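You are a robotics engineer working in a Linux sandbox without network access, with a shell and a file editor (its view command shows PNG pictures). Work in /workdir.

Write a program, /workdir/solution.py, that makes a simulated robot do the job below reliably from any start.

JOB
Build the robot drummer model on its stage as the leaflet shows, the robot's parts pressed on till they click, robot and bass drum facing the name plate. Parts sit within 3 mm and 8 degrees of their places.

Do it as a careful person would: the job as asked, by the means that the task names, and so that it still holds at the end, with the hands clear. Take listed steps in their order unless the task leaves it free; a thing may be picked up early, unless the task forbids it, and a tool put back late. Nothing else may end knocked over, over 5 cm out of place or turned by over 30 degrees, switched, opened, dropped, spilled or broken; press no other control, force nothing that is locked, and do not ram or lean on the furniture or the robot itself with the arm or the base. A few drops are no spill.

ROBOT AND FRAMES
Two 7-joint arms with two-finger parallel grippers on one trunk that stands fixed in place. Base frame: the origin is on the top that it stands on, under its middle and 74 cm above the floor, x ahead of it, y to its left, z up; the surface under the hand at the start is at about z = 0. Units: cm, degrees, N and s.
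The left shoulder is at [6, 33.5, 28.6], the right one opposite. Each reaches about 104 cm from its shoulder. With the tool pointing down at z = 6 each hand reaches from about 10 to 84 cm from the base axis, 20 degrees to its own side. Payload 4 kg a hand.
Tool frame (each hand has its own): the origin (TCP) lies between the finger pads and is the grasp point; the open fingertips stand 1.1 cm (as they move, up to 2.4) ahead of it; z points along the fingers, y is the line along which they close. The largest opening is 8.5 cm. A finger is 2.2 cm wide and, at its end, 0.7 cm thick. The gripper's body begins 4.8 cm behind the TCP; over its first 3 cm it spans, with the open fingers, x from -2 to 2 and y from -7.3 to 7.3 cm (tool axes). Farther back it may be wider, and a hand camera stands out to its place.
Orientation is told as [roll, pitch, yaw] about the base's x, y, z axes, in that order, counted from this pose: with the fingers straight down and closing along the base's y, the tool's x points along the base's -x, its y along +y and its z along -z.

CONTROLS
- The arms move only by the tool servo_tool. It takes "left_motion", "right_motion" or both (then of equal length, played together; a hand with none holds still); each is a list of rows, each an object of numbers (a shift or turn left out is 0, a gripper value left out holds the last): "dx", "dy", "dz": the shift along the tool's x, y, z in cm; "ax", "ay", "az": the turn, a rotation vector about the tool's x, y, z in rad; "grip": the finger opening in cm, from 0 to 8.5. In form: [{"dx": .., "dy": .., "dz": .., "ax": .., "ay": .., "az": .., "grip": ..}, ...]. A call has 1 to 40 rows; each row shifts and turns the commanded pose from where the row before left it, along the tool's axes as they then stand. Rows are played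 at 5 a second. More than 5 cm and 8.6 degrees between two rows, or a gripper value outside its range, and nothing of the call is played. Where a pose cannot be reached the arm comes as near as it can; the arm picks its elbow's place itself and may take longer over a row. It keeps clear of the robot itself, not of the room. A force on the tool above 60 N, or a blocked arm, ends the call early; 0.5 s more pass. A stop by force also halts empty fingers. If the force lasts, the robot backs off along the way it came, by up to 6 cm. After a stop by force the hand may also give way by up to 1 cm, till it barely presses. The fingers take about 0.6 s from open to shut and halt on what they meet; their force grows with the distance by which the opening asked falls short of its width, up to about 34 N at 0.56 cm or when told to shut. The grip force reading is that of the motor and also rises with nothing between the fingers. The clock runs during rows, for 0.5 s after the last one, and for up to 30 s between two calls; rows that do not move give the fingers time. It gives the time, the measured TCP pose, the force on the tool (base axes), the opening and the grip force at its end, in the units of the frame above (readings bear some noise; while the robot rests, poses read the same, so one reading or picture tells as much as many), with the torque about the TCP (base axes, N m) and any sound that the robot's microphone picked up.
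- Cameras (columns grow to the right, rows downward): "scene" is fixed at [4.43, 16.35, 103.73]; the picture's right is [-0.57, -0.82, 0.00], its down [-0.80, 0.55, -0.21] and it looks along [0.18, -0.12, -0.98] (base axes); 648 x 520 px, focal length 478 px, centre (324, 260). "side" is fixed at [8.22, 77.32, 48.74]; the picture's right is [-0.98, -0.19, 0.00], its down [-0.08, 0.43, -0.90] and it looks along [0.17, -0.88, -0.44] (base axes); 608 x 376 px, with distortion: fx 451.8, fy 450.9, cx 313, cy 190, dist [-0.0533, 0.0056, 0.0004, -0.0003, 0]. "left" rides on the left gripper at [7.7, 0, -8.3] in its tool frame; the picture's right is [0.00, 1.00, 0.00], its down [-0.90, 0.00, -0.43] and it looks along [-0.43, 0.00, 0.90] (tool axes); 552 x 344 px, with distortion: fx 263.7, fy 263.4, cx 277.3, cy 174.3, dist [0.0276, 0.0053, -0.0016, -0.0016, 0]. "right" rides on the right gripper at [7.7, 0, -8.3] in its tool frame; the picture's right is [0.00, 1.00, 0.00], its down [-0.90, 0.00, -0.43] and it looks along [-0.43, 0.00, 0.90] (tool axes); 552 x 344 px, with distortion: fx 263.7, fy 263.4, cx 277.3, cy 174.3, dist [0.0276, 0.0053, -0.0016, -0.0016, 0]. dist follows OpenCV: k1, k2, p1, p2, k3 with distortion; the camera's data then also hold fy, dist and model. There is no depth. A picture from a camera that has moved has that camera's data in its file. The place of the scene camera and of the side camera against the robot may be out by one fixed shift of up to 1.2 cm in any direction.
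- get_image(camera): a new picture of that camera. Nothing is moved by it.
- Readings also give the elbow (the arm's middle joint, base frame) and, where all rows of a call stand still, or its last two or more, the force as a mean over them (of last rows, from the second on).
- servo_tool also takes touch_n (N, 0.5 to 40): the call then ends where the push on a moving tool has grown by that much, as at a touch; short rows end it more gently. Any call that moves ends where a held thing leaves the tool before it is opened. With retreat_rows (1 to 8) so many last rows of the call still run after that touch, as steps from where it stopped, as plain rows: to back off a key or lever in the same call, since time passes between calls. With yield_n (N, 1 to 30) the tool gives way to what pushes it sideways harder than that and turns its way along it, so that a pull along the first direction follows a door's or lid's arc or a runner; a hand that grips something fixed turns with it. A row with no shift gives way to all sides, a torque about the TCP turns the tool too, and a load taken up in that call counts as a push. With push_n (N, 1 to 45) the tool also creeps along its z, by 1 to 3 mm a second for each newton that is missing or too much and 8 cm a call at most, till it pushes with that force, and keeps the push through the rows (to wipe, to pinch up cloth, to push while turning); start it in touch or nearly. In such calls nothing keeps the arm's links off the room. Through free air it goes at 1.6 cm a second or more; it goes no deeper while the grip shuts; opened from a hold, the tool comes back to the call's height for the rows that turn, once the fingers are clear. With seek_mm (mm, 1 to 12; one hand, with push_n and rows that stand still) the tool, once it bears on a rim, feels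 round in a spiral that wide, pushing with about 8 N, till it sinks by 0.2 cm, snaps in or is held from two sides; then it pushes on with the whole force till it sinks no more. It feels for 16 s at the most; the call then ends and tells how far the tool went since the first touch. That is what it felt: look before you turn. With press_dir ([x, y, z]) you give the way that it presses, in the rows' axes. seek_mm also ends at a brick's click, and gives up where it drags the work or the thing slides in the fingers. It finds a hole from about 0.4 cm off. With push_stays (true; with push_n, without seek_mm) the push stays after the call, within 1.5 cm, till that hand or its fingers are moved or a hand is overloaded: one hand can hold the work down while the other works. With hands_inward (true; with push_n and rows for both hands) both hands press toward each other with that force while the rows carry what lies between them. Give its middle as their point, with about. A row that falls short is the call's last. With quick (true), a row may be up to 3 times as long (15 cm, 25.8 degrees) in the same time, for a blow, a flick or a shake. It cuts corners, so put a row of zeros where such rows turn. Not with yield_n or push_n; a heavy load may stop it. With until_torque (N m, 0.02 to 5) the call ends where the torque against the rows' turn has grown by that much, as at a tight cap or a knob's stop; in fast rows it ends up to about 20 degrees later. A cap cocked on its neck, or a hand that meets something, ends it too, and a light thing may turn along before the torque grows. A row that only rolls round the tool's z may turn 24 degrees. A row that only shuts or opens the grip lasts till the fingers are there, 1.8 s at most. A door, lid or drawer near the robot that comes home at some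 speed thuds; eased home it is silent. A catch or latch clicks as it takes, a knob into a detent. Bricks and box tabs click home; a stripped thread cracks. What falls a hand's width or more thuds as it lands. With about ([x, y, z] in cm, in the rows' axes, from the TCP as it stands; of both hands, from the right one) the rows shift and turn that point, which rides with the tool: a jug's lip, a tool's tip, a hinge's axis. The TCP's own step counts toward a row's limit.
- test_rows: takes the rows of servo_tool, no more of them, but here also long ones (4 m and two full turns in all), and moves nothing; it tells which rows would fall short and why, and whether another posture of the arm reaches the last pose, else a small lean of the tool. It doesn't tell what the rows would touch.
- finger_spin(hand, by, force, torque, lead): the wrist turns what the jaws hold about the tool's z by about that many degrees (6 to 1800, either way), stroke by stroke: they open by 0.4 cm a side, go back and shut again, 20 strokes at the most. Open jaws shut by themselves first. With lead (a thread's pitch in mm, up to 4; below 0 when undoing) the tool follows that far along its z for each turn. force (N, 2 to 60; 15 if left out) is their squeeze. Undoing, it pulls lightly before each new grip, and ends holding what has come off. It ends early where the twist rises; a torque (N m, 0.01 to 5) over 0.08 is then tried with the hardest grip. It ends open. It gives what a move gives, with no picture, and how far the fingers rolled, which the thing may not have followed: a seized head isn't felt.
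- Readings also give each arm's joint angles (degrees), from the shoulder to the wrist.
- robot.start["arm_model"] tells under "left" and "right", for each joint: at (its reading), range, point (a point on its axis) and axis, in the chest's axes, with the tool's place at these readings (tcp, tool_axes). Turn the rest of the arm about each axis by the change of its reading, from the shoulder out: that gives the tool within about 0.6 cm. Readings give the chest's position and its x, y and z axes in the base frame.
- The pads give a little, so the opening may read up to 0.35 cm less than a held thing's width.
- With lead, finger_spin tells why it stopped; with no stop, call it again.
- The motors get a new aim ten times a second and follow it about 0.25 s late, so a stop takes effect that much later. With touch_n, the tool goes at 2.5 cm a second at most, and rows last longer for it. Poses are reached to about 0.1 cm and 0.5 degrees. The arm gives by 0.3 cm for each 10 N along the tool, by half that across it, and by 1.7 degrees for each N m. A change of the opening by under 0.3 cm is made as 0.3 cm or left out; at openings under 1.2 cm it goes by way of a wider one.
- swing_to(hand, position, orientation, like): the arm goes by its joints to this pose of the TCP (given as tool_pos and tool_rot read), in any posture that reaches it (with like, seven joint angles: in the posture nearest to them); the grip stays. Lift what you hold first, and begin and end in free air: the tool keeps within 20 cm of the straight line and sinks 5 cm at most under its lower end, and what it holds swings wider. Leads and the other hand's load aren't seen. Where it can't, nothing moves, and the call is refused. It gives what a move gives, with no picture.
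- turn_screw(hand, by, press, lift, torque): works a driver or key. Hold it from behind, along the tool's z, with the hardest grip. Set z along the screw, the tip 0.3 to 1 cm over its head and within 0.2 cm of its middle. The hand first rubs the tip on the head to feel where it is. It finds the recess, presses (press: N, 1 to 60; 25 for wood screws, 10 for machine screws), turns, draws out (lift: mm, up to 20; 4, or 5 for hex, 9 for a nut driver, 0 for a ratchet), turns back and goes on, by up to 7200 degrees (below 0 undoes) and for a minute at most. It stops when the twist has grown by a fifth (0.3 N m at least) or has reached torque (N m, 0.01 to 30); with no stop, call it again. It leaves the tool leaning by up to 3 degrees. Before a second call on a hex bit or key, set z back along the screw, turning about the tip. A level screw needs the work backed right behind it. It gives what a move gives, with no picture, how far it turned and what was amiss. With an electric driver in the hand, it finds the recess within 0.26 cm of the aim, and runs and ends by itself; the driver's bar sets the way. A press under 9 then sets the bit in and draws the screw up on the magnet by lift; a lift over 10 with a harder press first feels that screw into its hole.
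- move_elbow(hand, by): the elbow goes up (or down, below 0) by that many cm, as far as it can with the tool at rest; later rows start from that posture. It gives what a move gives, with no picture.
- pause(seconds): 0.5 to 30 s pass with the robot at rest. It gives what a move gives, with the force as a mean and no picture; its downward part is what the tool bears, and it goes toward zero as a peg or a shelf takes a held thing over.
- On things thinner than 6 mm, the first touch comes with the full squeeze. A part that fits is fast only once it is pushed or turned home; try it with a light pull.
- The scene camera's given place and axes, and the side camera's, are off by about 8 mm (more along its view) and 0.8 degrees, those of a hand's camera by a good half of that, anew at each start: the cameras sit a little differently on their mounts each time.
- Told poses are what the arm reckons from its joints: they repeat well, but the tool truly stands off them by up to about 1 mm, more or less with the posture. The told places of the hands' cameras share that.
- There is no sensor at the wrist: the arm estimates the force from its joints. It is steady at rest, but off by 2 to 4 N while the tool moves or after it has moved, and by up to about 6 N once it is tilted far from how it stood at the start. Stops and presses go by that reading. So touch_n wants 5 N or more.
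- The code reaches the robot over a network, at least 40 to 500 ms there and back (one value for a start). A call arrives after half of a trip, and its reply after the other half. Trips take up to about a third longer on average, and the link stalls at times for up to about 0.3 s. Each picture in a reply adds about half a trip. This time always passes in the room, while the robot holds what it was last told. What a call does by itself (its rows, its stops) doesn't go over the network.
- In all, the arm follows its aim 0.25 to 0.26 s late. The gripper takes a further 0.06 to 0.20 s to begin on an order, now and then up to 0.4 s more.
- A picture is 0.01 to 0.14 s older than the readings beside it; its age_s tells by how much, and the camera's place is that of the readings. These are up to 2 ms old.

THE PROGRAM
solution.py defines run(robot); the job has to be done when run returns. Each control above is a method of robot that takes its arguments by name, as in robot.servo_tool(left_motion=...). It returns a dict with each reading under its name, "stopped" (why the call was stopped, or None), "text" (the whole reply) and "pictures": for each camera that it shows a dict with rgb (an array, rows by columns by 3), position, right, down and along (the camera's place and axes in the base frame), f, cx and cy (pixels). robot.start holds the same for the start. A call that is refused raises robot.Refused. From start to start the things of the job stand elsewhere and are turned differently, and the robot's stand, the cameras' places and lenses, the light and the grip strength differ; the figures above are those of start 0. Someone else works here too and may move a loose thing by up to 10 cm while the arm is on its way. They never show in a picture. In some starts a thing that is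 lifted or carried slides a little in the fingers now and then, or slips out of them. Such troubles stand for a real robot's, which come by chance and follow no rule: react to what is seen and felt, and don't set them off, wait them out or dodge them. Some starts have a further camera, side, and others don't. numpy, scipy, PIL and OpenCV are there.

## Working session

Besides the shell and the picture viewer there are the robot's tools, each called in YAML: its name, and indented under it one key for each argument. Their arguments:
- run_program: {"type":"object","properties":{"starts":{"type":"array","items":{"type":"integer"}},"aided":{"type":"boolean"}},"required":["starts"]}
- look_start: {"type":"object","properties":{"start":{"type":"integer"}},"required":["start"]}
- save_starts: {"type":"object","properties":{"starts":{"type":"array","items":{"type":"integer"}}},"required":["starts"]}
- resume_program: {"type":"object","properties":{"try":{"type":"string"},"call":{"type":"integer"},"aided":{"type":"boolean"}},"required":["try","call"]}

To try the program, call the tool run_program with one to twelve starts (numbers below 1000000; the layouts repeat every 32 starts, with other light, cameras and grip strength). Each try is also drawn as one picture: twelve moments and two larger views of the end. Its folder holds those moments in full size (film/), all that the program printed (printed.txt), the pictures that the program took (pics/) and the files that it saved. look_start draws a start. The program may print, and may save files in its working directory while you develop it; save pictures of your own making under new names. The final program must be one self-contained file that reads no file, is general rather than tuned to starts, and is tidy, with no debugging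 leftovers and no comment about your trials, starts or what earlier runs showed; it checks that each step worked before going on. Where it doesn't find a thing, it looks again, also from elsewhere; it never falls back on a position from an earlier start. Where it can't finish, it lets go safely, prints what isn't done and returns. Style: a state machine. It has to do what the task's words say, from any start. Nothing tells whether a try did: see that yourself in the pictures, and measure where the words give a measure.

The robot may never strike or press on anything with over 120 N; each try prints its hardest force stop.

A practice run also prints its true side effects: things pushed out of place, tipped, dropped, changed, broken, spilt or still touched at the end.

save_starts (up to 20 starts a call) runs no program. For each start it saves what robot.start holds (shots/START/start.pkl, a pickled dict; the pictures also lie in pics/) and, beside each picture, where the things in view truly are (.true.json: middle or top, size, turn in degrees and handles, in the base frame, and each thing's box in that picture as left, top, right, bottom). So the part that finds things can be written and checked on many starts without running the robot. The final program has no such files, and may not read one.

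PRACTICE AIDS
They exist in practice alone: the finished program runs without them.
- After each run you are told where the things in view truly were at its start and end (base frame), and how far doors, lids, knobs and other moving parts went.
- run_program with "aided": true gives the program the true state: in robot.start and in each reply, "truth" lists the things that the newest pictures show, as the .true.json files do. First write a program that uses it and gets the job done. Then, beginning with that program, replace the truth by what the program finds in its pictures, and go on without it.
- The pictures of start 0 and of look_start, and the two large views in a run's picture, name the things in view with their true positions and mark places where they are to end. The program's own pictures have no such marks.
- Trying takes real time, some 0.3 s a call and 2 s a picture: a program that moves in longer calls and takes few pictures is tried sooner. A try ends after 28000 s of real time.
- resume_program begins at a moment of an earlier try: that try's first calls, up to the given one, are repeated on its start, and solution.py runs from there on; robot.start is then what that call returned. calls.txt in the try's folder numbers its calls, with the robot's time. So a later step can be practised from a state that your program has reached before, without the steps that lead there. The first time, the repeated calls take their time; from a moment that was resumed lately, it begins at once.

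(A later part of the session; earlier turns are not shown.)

run_program:
  starts: [2028,2029,2030,2031,2032,2033]

```text
start 2028: the program ran to its end; ended at 1303 s after 553 calls; force stops 0; side effects: none; picture: runs/039_start2028/film.png
truly, at the start (base frame, cm): model stage middle [37.3, -2.5, 2.2], turned -90.0 degrees; model bass drum middle [42.8, 17.5, 5.3], turned -90.0 degrees; small model tom middle [14.2, 12.3, 1.4], turned 15.0 degrees; large model tom middle [19.2, 31.8, 2.7], turned 151.0 degrees; model floor tom middle [43.3, 30.0, 3.5], turned -90.0 degrees; model snare drum middle [11.3, 23.5, 2.5], turned -129.0 degrees; model cymbal stand middle [33.3, 14.5, 6.3], turned -90.0 degrees; large model cymbal middle [22.9, 6.0, 1.7], turned -90.0 degrees; model cymbal stand middle [45.3, -19.5, 6.3], turned -90.0 degrees; small model cymbal middle [17.6, -11.2, 1.4], turned -29.0 degrees; seated robot legs middle [43.3, -35.5, 3.7], turned -90.0 degrees; robot torso middle [43.8, -27.0, 3.6], turned -90.0 degrees; robot arm middle [15.4, -24.6, 0.6], turned -58.0 degrees; robot arm middle [28.2, -29.0, 2.4], turned -90.0 degrees; robot head middle [28.3, -36.5, 2.2], turned -90.0 degrees; teal band t-shirt middle [37.8, 56.9, 3.6], its own corners (two of the hem, then the upper outer ends) [[37.3, 64.8, 0.5], [38.1, 57.6, 0.5], [27.9, 52.0, 0.5], [45.4, 62.4, 0.5]], the middle of its top edge [35.4, 48.5, 0.9], 21% lying open
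truly, at the end (base frame, cm): model stage middle [37.4, -2.5, 2.2], turned -90.0 degrees; model bass drum middle [32.2, -2.5, 6.9], turned -90.0 degrees; small model tom middle [32.2, -5.0, 11.7], turned 15.0 degrees; large model tom middle [32.2, 0.1, 12.1], turned -148.0 degrees; model floor tom middle [40.2, 4.1, 5.1], turned 71.0 degrees; model snare drum middle [40.2, -9.1, 5.0], turned -169.0 degrees; model cymbal stand middle [32.2, 7.3, 7.9], turned -110.0 degrees; large model cymbal middle [32.2, 7.3, 13.1], turned -90.0 degrees; model cymbal stand middle [32.2, -12.3, 7.9], turned -90.0 degrees; small model cymbal middle [32.2, -12.2, 13.1], turned -67.0 degrees; seated robot legs middle [41.7, -2.5, 5.3], turned -90.0 degrees; robot torso middle [43.2, -2.5, 9.8], turned -91.0 degrees; robot arm middle [40.6, 0.7, 11.0], turned -91.0 degrees; robot arm middle [40.6, -5.7, 11.0], turned -91.0 degrees; robot head middle [43.2, -2.5, 12.8], turned -90.0 degrees; teal band t-shirt middle [37.8, 56.9, 3.6], its own corners (two of the hem, then the upper outer ends) [[37.3, 64.8, 0.5], [38.1, 57.6, 0.5], [27.9, 52.0, 0.5], [45.4, 62.4, 0.5]], the middle of its top edge [35.4, 48.5, 0.9], 21% lying open
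truly, parts that move: cooler swing button slides from 0 (shut) to 1 (open) mm: -0 at the start, -0 to -0 on the way, -0 at the end
The drummer is built.

start 2029: the program ran to its end; ended at 1204 s after 603 calls; force stops 0; side effects: none; picture: runs/039_start2029/film.png
truly, at the start (base frame, cm): model stage middle [37.3, -2.5, 2.2], turned -90.0 degrees; model bass drum middle [42.8, 17.5, 5.3], turned -90.0 degrees; small model tom middle [14.7, 14.4, 1.4], turned -116.0 degrees; large model tom middle [14.7, 40.1, 2.0], turned -132.0 degrees; model floor tom middle [43.3, 30.0, 3.5], turned -90.0 degrees; model snare drum middle [33.3, 23.5, 3.4], turned -90.0 degrees; model cymbal stand middle [33.3, 14.5, 6.3], turned -90.0 degrees; large model cymbal middle [6.1, 20.4, 0.8], turned -13.0 degrees; model cymbal stand middle [53.9, -18.6, 4.8], turned 10.0 degrees; small model cymbal middle [19.4, -8.6, 1.7], turned 46.0 degrees; seated robot legs middle [43.3, -35.5, 3.7], turned -90.0 degrees; robot torso middle [43.8, -27.0, 3.6], turned -90.0 degrees; robot arm middle [28.2, -21.5, 2.4], turned -90.0 degrees; robot arm middle [28.2, -29.0, 2.4], turned -90.0 degrees; robot head middle [20.8, -23.4, 2.2], turned -103.0 degrees; drummer leaflet middle [63.1, -2.6, 13.3], turned -90.0 degrees
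truly, at the end (base frame, cm): model stage middle [37.4, -2.5, 2.2], turned -90.0 degrees; model bass drum middle [32.2, -2.5, 6.9], turned -90.0 degrees; small model tom middle [32.2, -5.1, 11.7], turned -96.0 degrees; large model tom middle [32.2, 0.1, 12.1], turned 16.0 degrees; model floor tom middle [40.2, 4.1, 5.1], turned -30.0 degrees; model snare drum middle [40.2, -9.1, 5.0], turned 151.0 degrees; model cymbal stand middle [32.2, 7.3, 7.9], turned -30.0 degrees; large model cymbal middle [32.2, 7.3, 13.1], turned -53.0 degrees; model cymbal stand middle [32.2, -12.3, 7.9], turned -173.0 degrees; small model cymbal middle [32.3, -12.3, 13.1], turned 26.0 degrees; seated robot legs middle [41.7, -2.5, 5.3], turned -90.0 degrees; robot torso middle [43.2, -2.5, 9.8], turned -90.0 degrees; robot arm middle [40.6, 0.7, 11.0], turned -90.0 degrees; robot arm middle [40.6, -5.7, 11.0], turned -90.0 degrees; robot head middle [43.2, -2.5, 12.8], turned -90.0 degrees; teal band t-shirt middle [37.7, 56.9, 3.6], its own corners (two of the hem, then the upper outer ends) [[37.3, 64.8, 0.5], [38.1, 57.6, 0.5], [27.9, 52.0, 0.5], [45.4, 62.4, 0.5]], the middle of its top edge [35.4, 48.5, 0.9], 21% lying open
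PICK, legs: it is not where it was
CARRY, large tom: the right arm was stopped: stopped in row 10 (right hand): the held thing left the tool; the commanded pose is now the measured one
The drummer is built.

start 2030: the program ran to its end; ended at 1234 s after 535 calls; force stops 0; side effects: none; picture: runs/039_start2030/film.png
truly, at the start (base frame, cm): model stage middle [37.3, -2.5, 2.2], turned -90.0 degrees; model bass drum middle [42.8, 17.5, 5.3], turned -90.0 degrees; small model tom middle [13.8, 4.0, 1.4], turned -123.0 degrees; large model tom middle [24.5, 40.6, 2.0], turned 179.0 degrees; model floor tom middle [43.3, 30.0, 3.5], turned -90.0 degrees; model snare drum middle [33.3, 23.5, 3.4], turned -90.0 degrees; model cymbal stand middle [33.3, 14.5, 6.3], turned -90.0 degrees; large model cymbal middle [20.6, 21.5, 1.7], turned 56.0 degrees; model cymbal stand middle [45.3, -19.5, 6.3], turned -90.0 degrees; small model cymbal middle [13.1, -7.0, 0.8], turned 16.0 degrees; seated robot legs middle [43.4, -35.5, 3.7], turned -90.0 degrees; robot torso middle [43.8, -27.0, 3.6], turned -90.0 degrees; robot arm middle [28.2, -21.5, 2.4], turned -90.0 degrees; robot arm middle [28.2, -29.0, 2.4], turned -90.0 degrees; robot head middle [21.0, -29.3, 2.2], turned -10.0 degrees; drummer leaflet middle [63.3, -4.4, 13.3], turned -89.0 degrees
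truly, at the end (base frame, cm): model stage middle [37.4, -2.5, 2.2], turned -90.0 degrees; model bass drum middle [32.2, -2.5, 6.9], turned -88.0 degrees; small model tom middle [32.3, -5.1, 11.7], turned -123.0 degrees; large model tom middle [32.1, 0.1, 12.1], turned 38.0 degrees; model floor tom middle [40.2, 4.1, 5.1], turned 48.0 degrees; model snare drum middle [40.2, -9.1, 5.0], turned 170.0 degrees; model cymbal stand middle [32.3, 7.3, 7.9], turned -110.0 degrees; large model cymbal middle [32.3, 7.3, 13.1], turned 115.0 degrees; model cymbal stand middle [32.2, -12.3, 7.9], turned -90.0 degrees; small model cymbal middle [32.3, -12.3, 13.1], turned -4.0 degrees; seated robot legs middle [41.8, -2.5, 5.3], turned -90.0 degrees; robot torso middle [43.2, -2.5, 9.8], turned -90.0 degrees; robot arm middle [40.6, 0.7, 11.0], turned -90.0 degrees; robot arm middle [40.6, -5.7, 11.0], turned -90.0 degrees; robot head middle [43.2, -2.5, 12.8], turned -90.0 degrees; teal band t-shirt middle [37.7, 56.9, 3.6], its own corners (two of the hem, then the upper outer ends) [[37.3, 64.8, 0.5], [38.1, 57.6, 0.5], [27.9, 52.0, 0.5], [45.4, 62.4, 0.5]], the middle of its top edge [35.4, 48.5, 0.9], 21% lying open
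The drummer is built.

start 2031: the program ran to its end; ended at 1519 s after 634 calls; force stops 0; side effects: none; picture: runs/039_start2031/film.png
truly, at the start (base frame, cm): model stage middle [37.3, -2.5, 2.2], turned -90.0 degrees; model bass drum middle [42.8, 17.5, 5.3], turned -90.0 degrees; small model tom middle [14.6, 14.3, 1.5], turned 92.0 degrees; large model tom middle [20.8, 35.4, 2.7], turned -141.0 degrees; model floor tom middle [43.3, 30.0, 3.5], turned -90.0 degrees; model snare drum middle [2.6, 16.2, 2.5], turned 29.0 degrees; model cymbal stand middle [33.3, 14.5, 6.3], turned -90.0 degrees; large model cymbal middle [18.3, 5.4, 1.6], turned 11.0 degrees; model cymbal stand middle [40.0, -18.2, 6.3], turned 147.0 degrees; small model cymbal middle [11.3, -7.7, 0.8], turned 171.0 degrees; seated robot legs middle [43.3, -35.5, 3.7], turned -90.0 degrees; robot torso middle [43.8, -27.0, 3.6], turned -90.0 degrees; robot arm middle [28.2, -21.5, 2.4], turned -90.0 degrees; robot arm middle [16.7, -28.2, 0.6], turned 81.0 degrees; robot head middle [29.2, -43.4, 1.3], turned 30.0 degrees; drummer leaflet middle [62.6, -5.3, 13.3], turned -93.0 degrees
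truly, at the end (base frame, cm): model stage middle [37.3, -2.5, 2.2], turned -90.0 degrees; model bass drum middle [32.2, -2.5, 6.9], turned -89.0 degrees; small model tom middle [32.2, -5.1, 11.7], turned -18.0 degrees; large model tom middle [32.1, 0.1, 12.1], turned -101.0 degrees; model floor tom middle [40.1, 4.1, 5.1], turned -31.0 degrees; model snare drum middle [40.2, -9.1, 5.0], turned -52.0 degrees; model cymbal stand middle [32.2, 7.3, 7.9], turned -30.0 degrees; large model cymbal middle [32.2, 7.3, 13.1], turned 71.0 degrees; model cymbal stand middle [32.1, -12.3, 7.9], turned -174.0 degrees; small model cymbal middle [32.2, -12.3, 13.1], turned 171.0 degrees; seated robot legs middle [41.7, -2.5, 5.3], turned -90.0 degrees; robot torso middle [43.1, -2.5, 9.8], turned -90.0 degrees; robot arm middle [40.5, 0.7, 11.0], turned -90.0 degrees; robot arm middle [40.5, -5.7, 11.0], turned -90.0 degrees; robot head middle [43.1, -2.5, 12.8], turned -90.0 degrees; teal band t-shirt middle [37.8, 56.9, 3.6], its own corners (two of the hem, then the upper outer ends) [[37.3, 64.8, 0.5], [38.1, 57.6, 0.5], [27.9, 52.0, 0.5], [45.4, 62.4, 0.5]], the middle of its top edge [35.4, 48.5, 0.9], 21% lying open
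truly, parts that move: cooler swing button slides from 0 (shut) to 1 (open) mm: -0 at the start, -0 to -0 on the way, -0 at the end; seventh cooler louvre turns from 0 (shut) to 35 (open) degrees: 0 at the start, 0 to 0 on the way, 0 at the end; cooler speed button slides from 0 (shut) to 1 (open) mm: -0 at the start, -0 to -0 on the way, -0 at the end
PICK, right arm: the fingers did not close on it
PASS_ON, small tom: the other hand does not see it
The drummer is built.

start 2032: the program ran to its end; ended at 961 s after 526 calls; force stops 0; side effects: none; picture: runs/039_start2032/film.png
truly, at the start (base frame, cm): model stage middle [37.3, -2.5, 2.2], turned -90.0 degrees; model bass drum middle [42.8, 17.5, 5.3], turned -90.0 degrees; small model tom middle [13.0, 6.0, 1.4], turned -83.0 degrees; large model tom middle [21.8, 34.1, 2.7], turned -146.0 degrees; model floor tom middle [43.3, 30.0, 3.5], turned -90.0 degrees; model snare drum middle [5.6, 9.1, 2.5], turned 168.0 degrees; model cymbal stand middle [49.6, 2.3, 6.3], turned -175.0 degrees; large model cymbal middle [20.0, 2.0, 1.7], turned 113.0 degrees; model cymbal stand middle [45.3, -19.5, 6.3], turned -90.0 degrees; small model cymbal middle [19.2, -14.4, 1.7], turned -69.0 degrees; seated robot legs middle [43.3, -35.5, 3.7], turned -90.0 degrees; robot torso middle [43.8, -27.0, 3.6], turned -90.0 degrees; robot arm middle [28.2, -21.5, 2.4], turned -90.0 degrees; robot arm middle [31.6, -43.8, 0.6], turned 10.0 degrees; robot head middle [19.3, -24.6, 2.2], turned 55.0 degrees; drummer leaflet middle [63.0, -0.4, 13.3], turned -91.0 degrees
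truly, at the end (base frame, cm): model stage middle [37.4, -2.5, 2.2], turned -90.0 degrees; model bass drum middle [32.2, -2.5, 6.9], turned -90.0 degrees; small model tom middle [32.2, -5.2, 11.7], turned -124.0 degrees; large model tom middle [32.2, 0.0, 12.1], turned -126.0 degrees; model floor tom middle [40.2, 4.0, 5.1], turned 50.0 degrees; model snare drum middle [40.1, -9.1, 5.0], turned 27.0 degrees; model cymbal stand middle [32.2, 7.3, 7.9], turned -155.0 degrees; large model cymbal middle [32.2, 7.4, 13.1], turned 174.0 degrees; model cymbal stand middle [32.1, -12.3, 7.9], turned -90.0 degrees; small model cymbal middle [32.2, -12.3, 13.1], turned -89.0 degrees; seated robot legs middle [41.7, -2.5, 5.3], turned -90.0 degrees; robot torso middle [43.2, -2.5, 9.8], turned -90.0 degrees; robot arm middle [40.6, 0.6, 11.0], turned -90.0 degrees; robot arm middle [40.5, -5.7, 11.0], turned -90.0 degrees; robot head middle [43.2, -2.5, 12.8], turned -90.0 degrees; teal band t-shirt middle [37.8, 56.9, 3.6], its own corners (two of the hem, then the upper outer ends) [[37.3, 64.8, 0.5], [38.1, 57.6, 0.5], [27.9, 52.0, 0.5], [45.4, 62.4, 0.5]], the middle of its top edge [35.4, 48.5, 0.9], 21% lying open
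The drummer is built.

start 2033: the program ran to its end; ended at 1192 s after 546 calls; force stops 0; side effects: none; picture: runs/039_start2033/film.png
truly, at the start (base frame, cm): model stage middle [37.3, -2.5, 2.2], turned -90.0 degrees; model bass drum middle [42.8, 17.5, 5.3], turned -90.0 degrees; small model tom middle [12.7, 24.9, 1.4], turned -148.0 degrees; large model tom middle [22.4, 34.2, 2.7], turned -34.0 degrees; model floor tom middle [43.3, 30.0, 3.5], turned -90.0 degrees; model snare drum middle [21.7, 25.0, 3.4], turned -156.0 degrees; model cymbal stand middle [33.3, 14.5, 6.3], turned -90.0 degrees; large model cymbal middle [13.1, 7.7, 0.8], turned 27.0 degrees; model cymbal stand middle [45.3, -19.5, 6.3], turned -90.0 degrees; small model cymbal middle [12.3, -1.8, 0.8], turned 132.0 degrees; seated robot legs middle [43.3, -35.5, 3.7], turned -90.0 degrees; robot torso middle [43.8, -27.0, 3.6], turned -90.0 degrees; robot arm middle [19.6, -28.8, 1.5], turned 142.0 degrees; robot arm middle [28.2, -29.0, 2.4], turned -90.0 degrees; robot head middle [31.9, -43.1, 1.7], turned 8.0 degrees; drummer leaflet middle [63.8, -0.7, 13.3], turned -90.0 degrees
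truly, at the end (base frame, cm): model stage middle [37.4, -2.5, 2.2], turned -90.0 degrees; model bass drum middle [32.2, -2.5, 6.9], turned -91.0 degrees; small model tom middle [32.2, -5.1, 11.7], turned -148.0 degrees; large model tom middle [32.2, 0.2, 12.1], turned -15.0 degrees; model floor tom middle [40.2, 4.1, 5.1], turned 52.0 degrees; model snare drum middle [40.2, -9.1, 5.0], turned 164.0 degrees; model cymbal stand middle [32.2, 7.3, 7.9], turned -30.0 degrees; large model cymbal middle [32.3, 7.3, 13.1], turned 67.0 degrees; model cymbal stand middle [32.2, -12.3, 7.9], turned -90.0 degrees; small model cymbal middle [32.2, -12.3, 13.1], turned 133.0 degrees; seated robot legs middle [41.7, -2.5, 5.3], turned -90.0 degrees; robot torso middle [43.2, -2.5, 9.8], turned -90.0 degrees; robot arm middle [40.6, 0.7, 11.0], turned -90.0 degrees; robot arm middle [40.6, -5.7, 11.0], turned -90.0 degrees; robot head middle [43.2, -2.5, 12.8], turned -90.0 degrees; teal band t-shirt middle [37.8, 56.9, 3.6], its own corners (two of the hem, then the upper outer ends) [[37.3, 64.8, 0.5], [38.1, 57.6, 0.5], [27.9, 52.0, 0.5], [45.4, 62.4, 0.5]], the middle of its top edge [35.4, 48.5, 0.9], 21% lying open
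truly, parts that move: cooler swing button slides from 0 (shut) to 1 (open) mm: -0 at the start, -0 to -0 on the way, -0 at the end; cooler speed button slides from 0 (shut) to 1 (open) mm: -0 at the start, -0 to -0 on the way, -0 at the end
The drummer is built.
```

run_program:
  starts: [2034,2035,2036,2037,2038,2039,2040]

```text
start 2034: the program ran to its end; ended at 1352 s after 587 calls; force stops 0; side effects: none; picture: runs/040_start2034/film.png
truly, at the start (base frame, cm): model stage middle [37.3, -2.5, 2.2], turned -90.0 degrees; model bass drum middle [42.8, 17.5, 5.3], turned -90.0 degrees; small model tom middle [19.1, 11.8, 2.3], turned 126.0 degrees; large model tom middle [17.8, 34.3, 1.8], turned 82.0 degrees; model floor tom middle [43.3, 30.0, 3.5], turned -90.0 degrees; model snare drum middle [19.4, 23.6, 3.4], turned -22.0 degrees; model cymbal stand middle [33.3, 14.5, 6.3], turned -90.0 degrees; large model cymbal middle [11.8, 7.4, 0.8], turned 85.0 degrees; model cymbal stand middle [45.3, -19.5, 6.3], turned -90.0 degrees; small model cymbal middle [16.3, -13.3, 0.8], turned -75.0 degrees; seated robot legs middle [43.3, -35.5, 3.7], turned -90.0 degrees; robot torso middle [43.8, -27.0, 3.6], turned -90.0 degrees; robot arm middle [24.0, -40.1, 1.5], turned -86.0 degrees; robot arm middle [21.4, -26.8, 1.5], turned 51.0 degrees; robot head middle [28.3, -36.5, 2.2], turned -90.0 degrees; drummer leaflet middle [63.2, -1.6, 13.3], turned -90.0 degrees
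truly, at the end (base frame, cm): model stage middle [37.4, -2.5, 2.2], turned -90.0 degrees; model bass drum middle [32.2, -2.5, 6.9], turned -87.0 degrees; small model tom middle [32.4, -5.1, 11.7], turned -94.0 degrees; large model tom middle [32.1, 0.1, 12.1], turned 126.0 degrees; model floor tom middle [40.2, 4.1, 5.1], turned 32.0 degrees; model snare drum middle [40.2, -9.1, 5.0], turned -43.0 degrees; model cymbal stand middle [32.2, 7.3, 7.9], turned -130.0 degrees; large model cymbal middle [32.2, 7.3, 13.1], turned 125.0 degrees; model cymbal stand middle [32.2, -12.2, 7.9], turned -70.0 degrees; small model cymbal middle [32.2, -12.2, 13.1], turned -56.0 degrees; seated robot legs middle [41.7, -2.5, 5.3], turned -90.0 degrees; robot torso middle [43.2, -2.5, 9.8], turned -90.0 degrees; robot arm middle [40.6, -5.7, 11.0], turned -90.0 degrees; robot arm middle [40.6, 0.7, 11.0], turned -90.0 degrees; robot head middle [43.2, -2.5, 12.8], turned -90.0 degrees; teal band t-shirt middle [37.8, 56.9, 3.6], its own corners (two of the hem, then the upper outer ends) [[37.3, 64.8, 0.5], [38.1, 57.6, 0.5], [27.9, 52.0, 0.5], [45.4, 62.4, 0.5]], the middle of its top edge [35.4, 48.5, 0.9], 21% lying open
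truly, parts that move: seventh cooler louvre turns from 0 (shut) to 35 (open) degrees: 0 at the start, 0 to 0 on the way, 0 at the end
The drummer is built.

start 2035: the program ran to its end; ended at 1214 s after 604 calls; force stops 0; side effects: none; picture: runs/040_start2035/film.png
truly, at the start (base frame, cm): model stage middle [37.3, -2.5, 2.2], turned -90.0 degrees; model bass drum middle [42.8, 17.5, 5.3], turned -90.0 degrees; small model tom middle [23.9, 3.8, 2.3], turned 62.0 degrees; large model tom middle [19.3, 30.1, 2.7], turned 119.0 degrees; model floor tom middle [43.3, 30.0, 3.5], turned -90.0 degrees; model snare drum middle [13.8, 5.6, 2.5], turned -59.0 degrees; model cymbal stand middle [33.3, 14.5, 6.3], turned -90.0 degrees; large model cymbal middle [11.1, 15.0, 0.8], turned -117.0 degrees; model cymbal stand middle [54.2, -16.5, 4.9], turned -107.0 degrees; small model cymbal middle [13.0, -3.3, 0.8], turned 160.0 degrees; seated robot legs middle [43.3, -35.5, 3.7], turned -90.0 degrees; robot torso middle [43.8, -27.0, 3.6], turned -90.0 degrees; robot arm middle [28.2, -21.5, 2.4], turned -90.0 degrees; robot arm middle [19.3, -27.2, 1.5], turned -148.0 degrees; robot head middle [24.1, -36.6, 2.2], turned 124.0 degrees; drummer leaflet middle [63.2, -2.5, 13.3], turned -90.0 degrees
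truly, at the end (base frame, cm): model stage middle [37.4, -2.5, 2.2], turned -90.0 degrees; model bass drum middle [32.2, -2.5, 6.9], turned -89.0 degrees; small model tom middle [32.2, -5.1, 11.7], turned 2.0 degrees; large model tom middle [32.1, 0.1, 12.1], turned -179.0 degrees; model floor tom middle [40.2, 4.1, 5.1], turned 31.0 degrees; model snare drum middle [40.2, -9.1, 5.0], turned 162.0 degrees; model cymbal stand middle [32.2, 7.3, 7.9], turned -10.0 degrees; large model cymbal middle [32.2, 7.3, 13.1], turned -18.0 degrees; model cymbal stand middle [32.2, -12.3, 7.9], turned 67.0 degrees; small model cymbal middle [32.2, -12.3, 13.1], turned 160.0 degrees; seated robot legs middle [41.7, -2.5, 5.3], turned -90.0 degrees; robot torso middle [43.2, -2.5, 9.8], turned -90.0 degrees; robot arm middle [40.5, 0.7, 11.0], turned -90.0 degrees; robot arm middle [40.6, -5.7, 11.0], turned -90.0 degrees; robot head middle [43.2, -2.5, 12.8], turned -90.0 degrees; teal band t-shirt middle [37.8, 56.9, 3.6], its own corners (two of the hem, then the upper outer ends) [[37.3, 64.8, 0.5], [38.1, 57.6, 0.5], [27.9, 52.0, 0.5], [45.4, 62.4, 0.5]], the middle of its top edge [35.4, 48.5, 0.9], 21% lying open
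truly, parts that move: cooler swing button slides from 0 (shut) to 1 (open) mm: -0 at the start, -0 to -0 on the way, -0 at the end
PICK, legs: it is not where it was
PICK, snare drum: it is not where it was
The drummer is built.

start 2036: the program ran to its end; ended at 1317 s after 660 calls; force stops 0; side effects: none; picture: runs/040_start2036/film.png
truly, at the start (base frame, cm): model stage middle [32.3, -7.5, 2.2], turned -90.0 degrees; model bass drum middle [37.8, 12.5, 5.3], turned -90.0 degrees; small model tom middle [14.2, 13.6, 2.3], turned -102.0 degrees; large model tom middle [15.9, 28.1, 2.7], turned -123.0 degrees; model floor tom middle [38.3, 25.0, 3.5], turned -90.0 degrees; model snare drum middle [28.3, 18.5, 3.4], turned -90.0 degrees; model cymbal stand middle [28.3, 9.5, 6.3], turned -90.0 degrees; large model cymbal middle [15.7, -0.1, 1.7], turned -60.0 degrees; model cymbal stand middle [34.0, -23.7, 6.3], turned -80.0 degrees; small model cymbal middle [9.3, -19.1, 0.8], turned 102.0 degrees; seated robot legs middle [38.3, -40.5, 3.7], turned -90.0 degrees; robot torso middle [38.8, -32.0, 3.6], turned -90.0 degrees; robot arm middle [23.2, -26.5, 2.4], turned -90.0 degrees; robot arm middle [23.2, -34.0, 2.4], turned -90.0 degrees; robot head middle [12.9, -27.8, 1.9], turned 35.0 degrees; drummer leaflet middle [58.0, -9.8, 13.3], turned -92.0 degrees
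truly, at the end (base frame, cm): model stage middle [32.4, -7.5, 2.2], turned -90.0 degrees; model bass drum middle [27.1, -7.5, 6.9], turned -90.0 degrees; small model tom middle [27.1, -10.1, 11.7], turned -21.0 degrees; large model tom middle [27.1, -4.9, 12.1], turned -63.0 degrees; model floor tom middle [35.2, -0.9, 5.1], turned 69.0 degrees; model snare drum middle [35.1, -14.2, 5.0], turned -113.0 degrees; model cymbal stand middle [27.2, 2.3, 7.9], turned -30.0 degrees; large model cymbal middle [27.2, 2.2, 13.1], turned -41.0 degrees; model cymbal stand middle [27.2, -17.3, 7.9], turned -100.0 degrees; small model cymbal middle [27.2, -17.3, 13.1], turned 103.0 degrees; seated robot legs middle [36.7, -7.5, 5.3], turned -90.0 degrees; robot torso middle [38.2, -7.5, 9.8], turned -90.0 degrees; robot arm middle [35.6, -4.3, 11.0], turned -90.0 degrees; robot arm middle [35.6, -10.7, 11.0], turned -90.0 degrees; robot head middle [38.2, -7.5, 12.8], turned -90.0 degrees; teal band t-shirt middle [32.8, 51.9, 3.6], its own corners (two of the hem, then the upper outer ends) [[32.3, 59.8, 0.5], [33.1, 52.6, 0.5], [22.9, 47.0, 0.5], [40.4, 57.4, 0.5]], the middle of its top edge [30.4, 43.5, 0.9], 21% lying open
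truly, parts that move: cooler cool button slides from 0 (shut) to 1 (open) mm: -0 at the start, -0 to -0 on the way, -0 at the end; cooler swing button slides from 0 (shut) to 1 (open) mm: -0 at the start, -0 to -0 on the way, -0 at the end
PICK, large tom: the right arm fell short of its path
The drummer is built.

start 2037: the program ran to its end; ended at 1095 s after 568 calls; force stops 0; side effects: none; picture: runs/040_start2037/film.png
truly, at the start (base frame, cm): model stage middle [37.3, -7.5, 2.2], turned -90.0 degrees; model bass drum middle [42.8, 12.5, 5.3], turned -90.0 degrees; small model tom middle [24.5, -8.0, 2.3], turned -124.0 degrees; large model tom middle [19.1, 26.8, 2.7], turned 175.0 degrees; model floor tom middle [43.3, 25.0, 3.5], turned -90.0 degrees; model snare drum middle [7.9, 8.7, 2.5], turned -119.0 degrees; model cymbal stand middle [33.3, 9.5, 6.3], turned -90.0 degrees; large model cymbal middle [20.2, 2.3, 1.7], turned 155.0 degrees; model cymbal stand middle [52.5, -24.8, 5.4], turned 3.0 degrees; small model cymbal middle [17.1, -15.0, 1.3], turned -50.0 degrees; seated robot legs middle [43.4, -40.5, 3.7], turned -90.0 degrees; robot torso middle [43.8, -32.0, 3.6], turned -90.0 degrees; robot arm middle [15.4, -34.3, 0.6], turned 151.0 degrees; robot arm middle [20.4, -26.6, 1.5], turned -168.0 degrees; robot head middle [28.3, -41.5, 2.2], turned -90.0 degrees; drummer leaflet middle [63.5, -0.2, 13.3], turned -89.0 degrees
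truly, at the end (base frame, cm): model stage middle [37.4, -7.5, 2.2], turned -90.0 degrees; model bass drum middle [32.2, -7.5, 6.9], turned -92.0 degrees; small model tom middle [32.1, -10.1, 11.7], turned 176.0 degrees; large model tom middle [32.3, -4.9, 12.1], turned -126.0 degrees; model floor tom middle [40.2, -0.9, 5.1], turned 30.0 degrees; model snare drum middle [40.2, -14.1, 5.0], turned 120.0 degrees; model cymbal stand middle [32.2, 2.3, 7.9], turned -50.0 degrees; large model cymbal middle [32.2, 2.3, 13.1], turned 175.0 degrees; model cymbal stand middle [32.2, -17.3, 7.9], turned -17.0 degrees; small model cymbal middle [32.2, -17.2, 13.1], turned -129.0 degrees; seated robot legs middle [41.7, -7.5, 5.3], turned -90.0 degrees; robot torso middle [43.2, -7.5, 9.8], turned -90.0 degrees; robot arm middle [40.6, -10.7, 11.0], turned -90.0 degrees; robot arm middle [40.6, -4.3, 11.0], turned -90.0 degrees; robot head middle [43.2, -7.5, 12.8], turned -89.0 degrees; teal band t-shirt middle [37.7, 51.9, 3.6], its own corners (two of the hem, then the upper outer ends) [[37.3, 59.8, 0.5], [38.1, 52.6, 0.5], [27.9, 47.0, 0.5], [45.4, 57.4, 0.5]], the middle of its top edge [35.4, 43.5, 0.9], 21% lying open
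truly, parts that move: cooler swing button slides from 0 (shut) to 1 (open) mm: -0 at the start, -0 to -0 on the way, -0 at the end
The drummer is built.

start 2038: the program ran to its end; ended at 1144 s after 551 calls; force stops 0; side effects: none; picture: runs/040_start2038/film.png
truly, at the start (base frame, cm): model stage middle [37.3, -2.5, 2.2], turned -90.0 degrees; model bass drum middle [42.8, 17.5, 5.3], turned -90.0 degrees; small model tom middle [22.0, 18.8, 2.3], turned -126.0 degrees; large model tom middle [22.6, 31.5, 2.7], turned -171.0 degrees; model floor tom middle [43.3, 30.0, 3.5], turned -90.0 degrees; model snare drum middle [14.1, 18.9, 2.5], turned 52.0 degrees; model cymbal stand middle [33.3, 14.5, 6.3], turned -90.0 degrees; large model cymbal middle [21.1, 2.3, 1.7], turned -94.0 degrees; model cymbal stand middle [45.3, -19.5, 6.3], turned -90.0 degrees; small model cymbal middle [13.0, -8.4, 0.8], turned -58.0 degrees; seated robot legs middle [43.4, -35.5, 3.7], turned -90.0 degrees; robot torso middle [43.8, -27.0, 3.6], turned -90.0 degrees; robot arm middle [18.1, -23.1, 1.4], turned 180.0 degrees; robot arm middle [28.2, -29.0, 2.4], turned -90.0 degrees; robot head middle [28.3, -36.5, 2.2], turned -90.0 degrees; drummer leaflet middle [62.2, -1.7, 13.3], turned -92.0 degrees
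truly, at the end (base frame, cm): model stage middle [37.3, -2.5, 2.2], turned -90.0 degrees; model bass drum middle [32.2, -2.5, 6.9], turned -89.0 degrees; small model tom middle [32.2, -5.1, 11.7], turned -7.0 degrees; large model tom middle [32.1, 0.1, 12.1], turned -92.0 degrees; model floor tom middle [40.2, 4.1, 5.1], turned 17.0 degrees; model snare drum middle [40.2, -9.1, 5.0], turned -88.0 degrees; model cymbal stand middle [32.2, 7.3, 7.9], turned -10.0 degrees; large model cymbal middle [32.2, 7.3, 13.1], turned -75.0 degrees; model cymbal stand middle [32.1, -12.3, 7.9], turned -110.0 degrees; small model cymbal middle [32.1, -12.2, 13.1], turned -98.0 degrees; seated robot legs middle [41.7, -2.5, 5.3], turned -90.0 degrees; robot torso middle [43.1, -2.5, 9.8], turned -90.0 degrees; robot arm middle [40.6, 0.7, 11.0], turned -90.0 degrees; robot arm middle [40.5, -5.7, 11.0], turned -90.0 degrees; robot head middle [43.1, -2.5, 12.8], turned -90.0 degrees; teal band t-shirt middle [37.7, 56.9, 3.6], its own corners (two of the hem, then the upper outer ends) [[37.3, 64.8, 0.5], [38.1, 57.6, 0.5], [27.9, 52.0, 0.5], [45.4, 62.4, 0.5]], the middle of its top edge [35.4, 48.5, 0.9], 21% lying open
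PICK, floor tom: it is not where it was
The drummer is built.

start 2039: the program ran to its end; ended at 1002 s after 518 calls; force stops 0; side effects: none; picture: runs/040_start2039/film.png
truly, at the start (base frame, cm): model stage middle [37.3, -2.5, 2.2], turned -90.0 degrees; model bass drum middle [42.8, 17.5, 5.3], turned -90.0 degrees; small model tom middle [20.7, 3.2, 2.3], turned -111.0 degrees; large model tom middle [19.6, 30.6, 2.7], turned -74.0 degrees; model floor tom middle [43.3, 30.0, 3.5], turned -90.0 degrees; model snare drum middle [12.0, 5.6, 2.5], turned 37.0 degrees; model cymbal stand middle [35.5, 13.2, 6.3], turned -122.0 degrees; large model cymbal middle [19.0, 22.4, 1.7], turned 6.0 degrees; model cymbal stand middle [38.2, -18.2, 6.3], turned 24.0 degrees; small model cymbal middle [18.1, -6.8, 1.5], turned -108.0 degrees; seated robot legs middle [43.3, -35.5, 3.7], turned -90.0 degrees; robot torso middle [51.1, -28.9, 2.0], turned -80.0 degrees; robot arm middle [18.5, -29.6, 1.4], turned 180.0 degrees; robot arm middle [26.3, -44.0, 1.5], turned -74.0 degrees; robot head middle [19.3, -22.1, 2.2], turned 18.0 degrees; drummer leaflet middle [63.2, -2.5, 13.3], turned -90.0 degrees
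truly, at the end (base frame, cm): model stage middle [37.4, -2.5, 2.2], turned -90.0 degrees; model bass drum middle [32.2, -2.5, 6.9], turned -88.0 degrees; small model tom middle [32.3, -5.1, 11.7], turned -172.0 degrees; large model tom middle [32.1, 0.1, 12.1], turned -45.0 degrees; model floor tom middle [40.2, 4.0, 5.1], turned 50.0 degrees; model snare drum middle [40.2, -9.1, 5.0], turned -43.0 degrees; model cymbal stand middle [32.2, 7.3, 7.9], turned -62.0 degrees; large model cymbal middle [32.2, 7.3, 13.1], turned 66.0 degrees; model cymbal stand middle [32.2, -12.3, 7.9], turned 64.0 degrees; small model cymbal middle [32.2, -12.3, 13.1], turned -129.0 degrees; seated robot legs middle [41.7, -2.6, 5.3], turned -90.0 degrees; robot torso middle [43.2, -2.6, 9.8], turned -90.0 degrees; robot arm middle [40.6, 0.7, 11.0], turned -90.0 degrees; robot arm middle [40.6, -5.7, 11.0], turned -90.0 degrees; robot head middle [43.2, -2.6, 12.8], turned -90.0 degrees; teal band t-shirt middle [37.8, 56.9, 3.6], its own corners (two of the hem, then the upper outer ends) [[37.3, 64.8, 0.5], [38.1, 57.6, 0.5], [27.9, 52.0, 0.5], [45.4, 62.4, 0.5]], the middle of its top edge [35.4, 48.5, 0.9], 21% lying open
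truly, parts that move: cooler swing button slides from 0 (shut) to 1 (open) mm: -0 at the start, -0 to -0 on the way, -0 at the end
The drummer is built.

start 2040: the program ran to its end; ended at 1235 s after 591 calls; force stops 0; side effects: none; picture: runs/040_start2040/film.png
truly, at the start (base frame, cm): model stage middle [36.8, 2.7, 2.2], turned -89.0 degrees; model bass drum middle [41.8, 22.8, 5.3], turned -89.0 degrees; small model tom middle [9.1, 23.4, 1.4], turned -7.0 degrees; large model tom middle [19.9, 38.0, 2.7], turned -24.0 degrees; model floor tom middle [42.1, 35.3, 3.5], turned -89.0 degrees; model snare drum middle [8.0, 14.8, 2.5], turned -107.0 degrees; model cymbal stand middle [32.4, 19.6, 6.3], turned -89.0 degrees; large model cymbal middle [18.4, 9.5, 1.7], turned 115.0 degrees; model cymbal stand middle [45.1, -14.2, 6.3], turned -89.0 degrees; small model cymbal middle [20.4, -2.6, 1.7], turned 136.0 degrees; seated robot legs middle [43.5, -30.2, 3.7], turned -89.0 degrees; robot torso middle [43.8, -21.7, 3.6], turned -89.0 degrees; robot arm middle [28.1, -16.5, 2.4], turned -89.0 degrees; robot arm middle [20.6, -19.8, 1.5], turned 82.0 degrees; robot head middle [24.8, -33.1, 2.2], turned -83.0 degrees; drummer leaflet middle [62.1, -0.3, 13.3], turned -89.0 degrees
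truly, at the end (base frame, cm): model stage middle [36.9, 2.7, 2.2], turned -89.0 degrees; model bass drum middle [31.7, 2.5, 6.9], turned -90.0 degrees; small model tom middle [31.7, -0.1, 11.7], turned -27.0 degrees; large model tom middle [31.7, 5.1, 12.1], turned -4.0 degrees; model floor tom middle [39.5, 9.3, 5.1], turned 131.0 degrees; model snare drum middle [39.8, -3.9, 5.0], turned 93.0 degrees; model cymbal stand middle [31.5, 12.3, 7.9], turned -129.0 degrees; large model cymbal middle [31.5, 12.3, 13.1], turned 135.0 degrees; model cymbal stand middle [31.8, -7.2, 7.9], turned -89.0 degrees; small model cymbal middle [31.8, -7.2, 13.1], turned 117.0 degrees; seated robot legs middle [41.2, 2.7, 5.3], turned -89.0 degrees; robot torso middle [42.7, 2.8, 9.8], turned -89.0 degrees; robot arm middle [40.0, 5.9, 11.0], turned -89.0 degrees; robot arm middle [40.1, -0.5, 11.0], turned -89.0 degrees; robot head middle [42.7, 2.8, 12.8], turned -89.0 degrees; teal band t-shirt middle [37.7, 61.9, 3.6], its own corners (two of the hem, then the upper outer ends) [[37.3, 69.8, 0.5], [38.1, 62.6, 0.5], [27.9, 57.0, 0.5], [45.4, 67.4, 0.5]], the middle of its top edge [35.4, 53.5, 0.9], 21% lying open
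CARRY, bass drum: the left arm was stopped: stopped in row 16 (left hand): the held thing left the tool; the commanded pose is now the measured one
The drummer is built.
```

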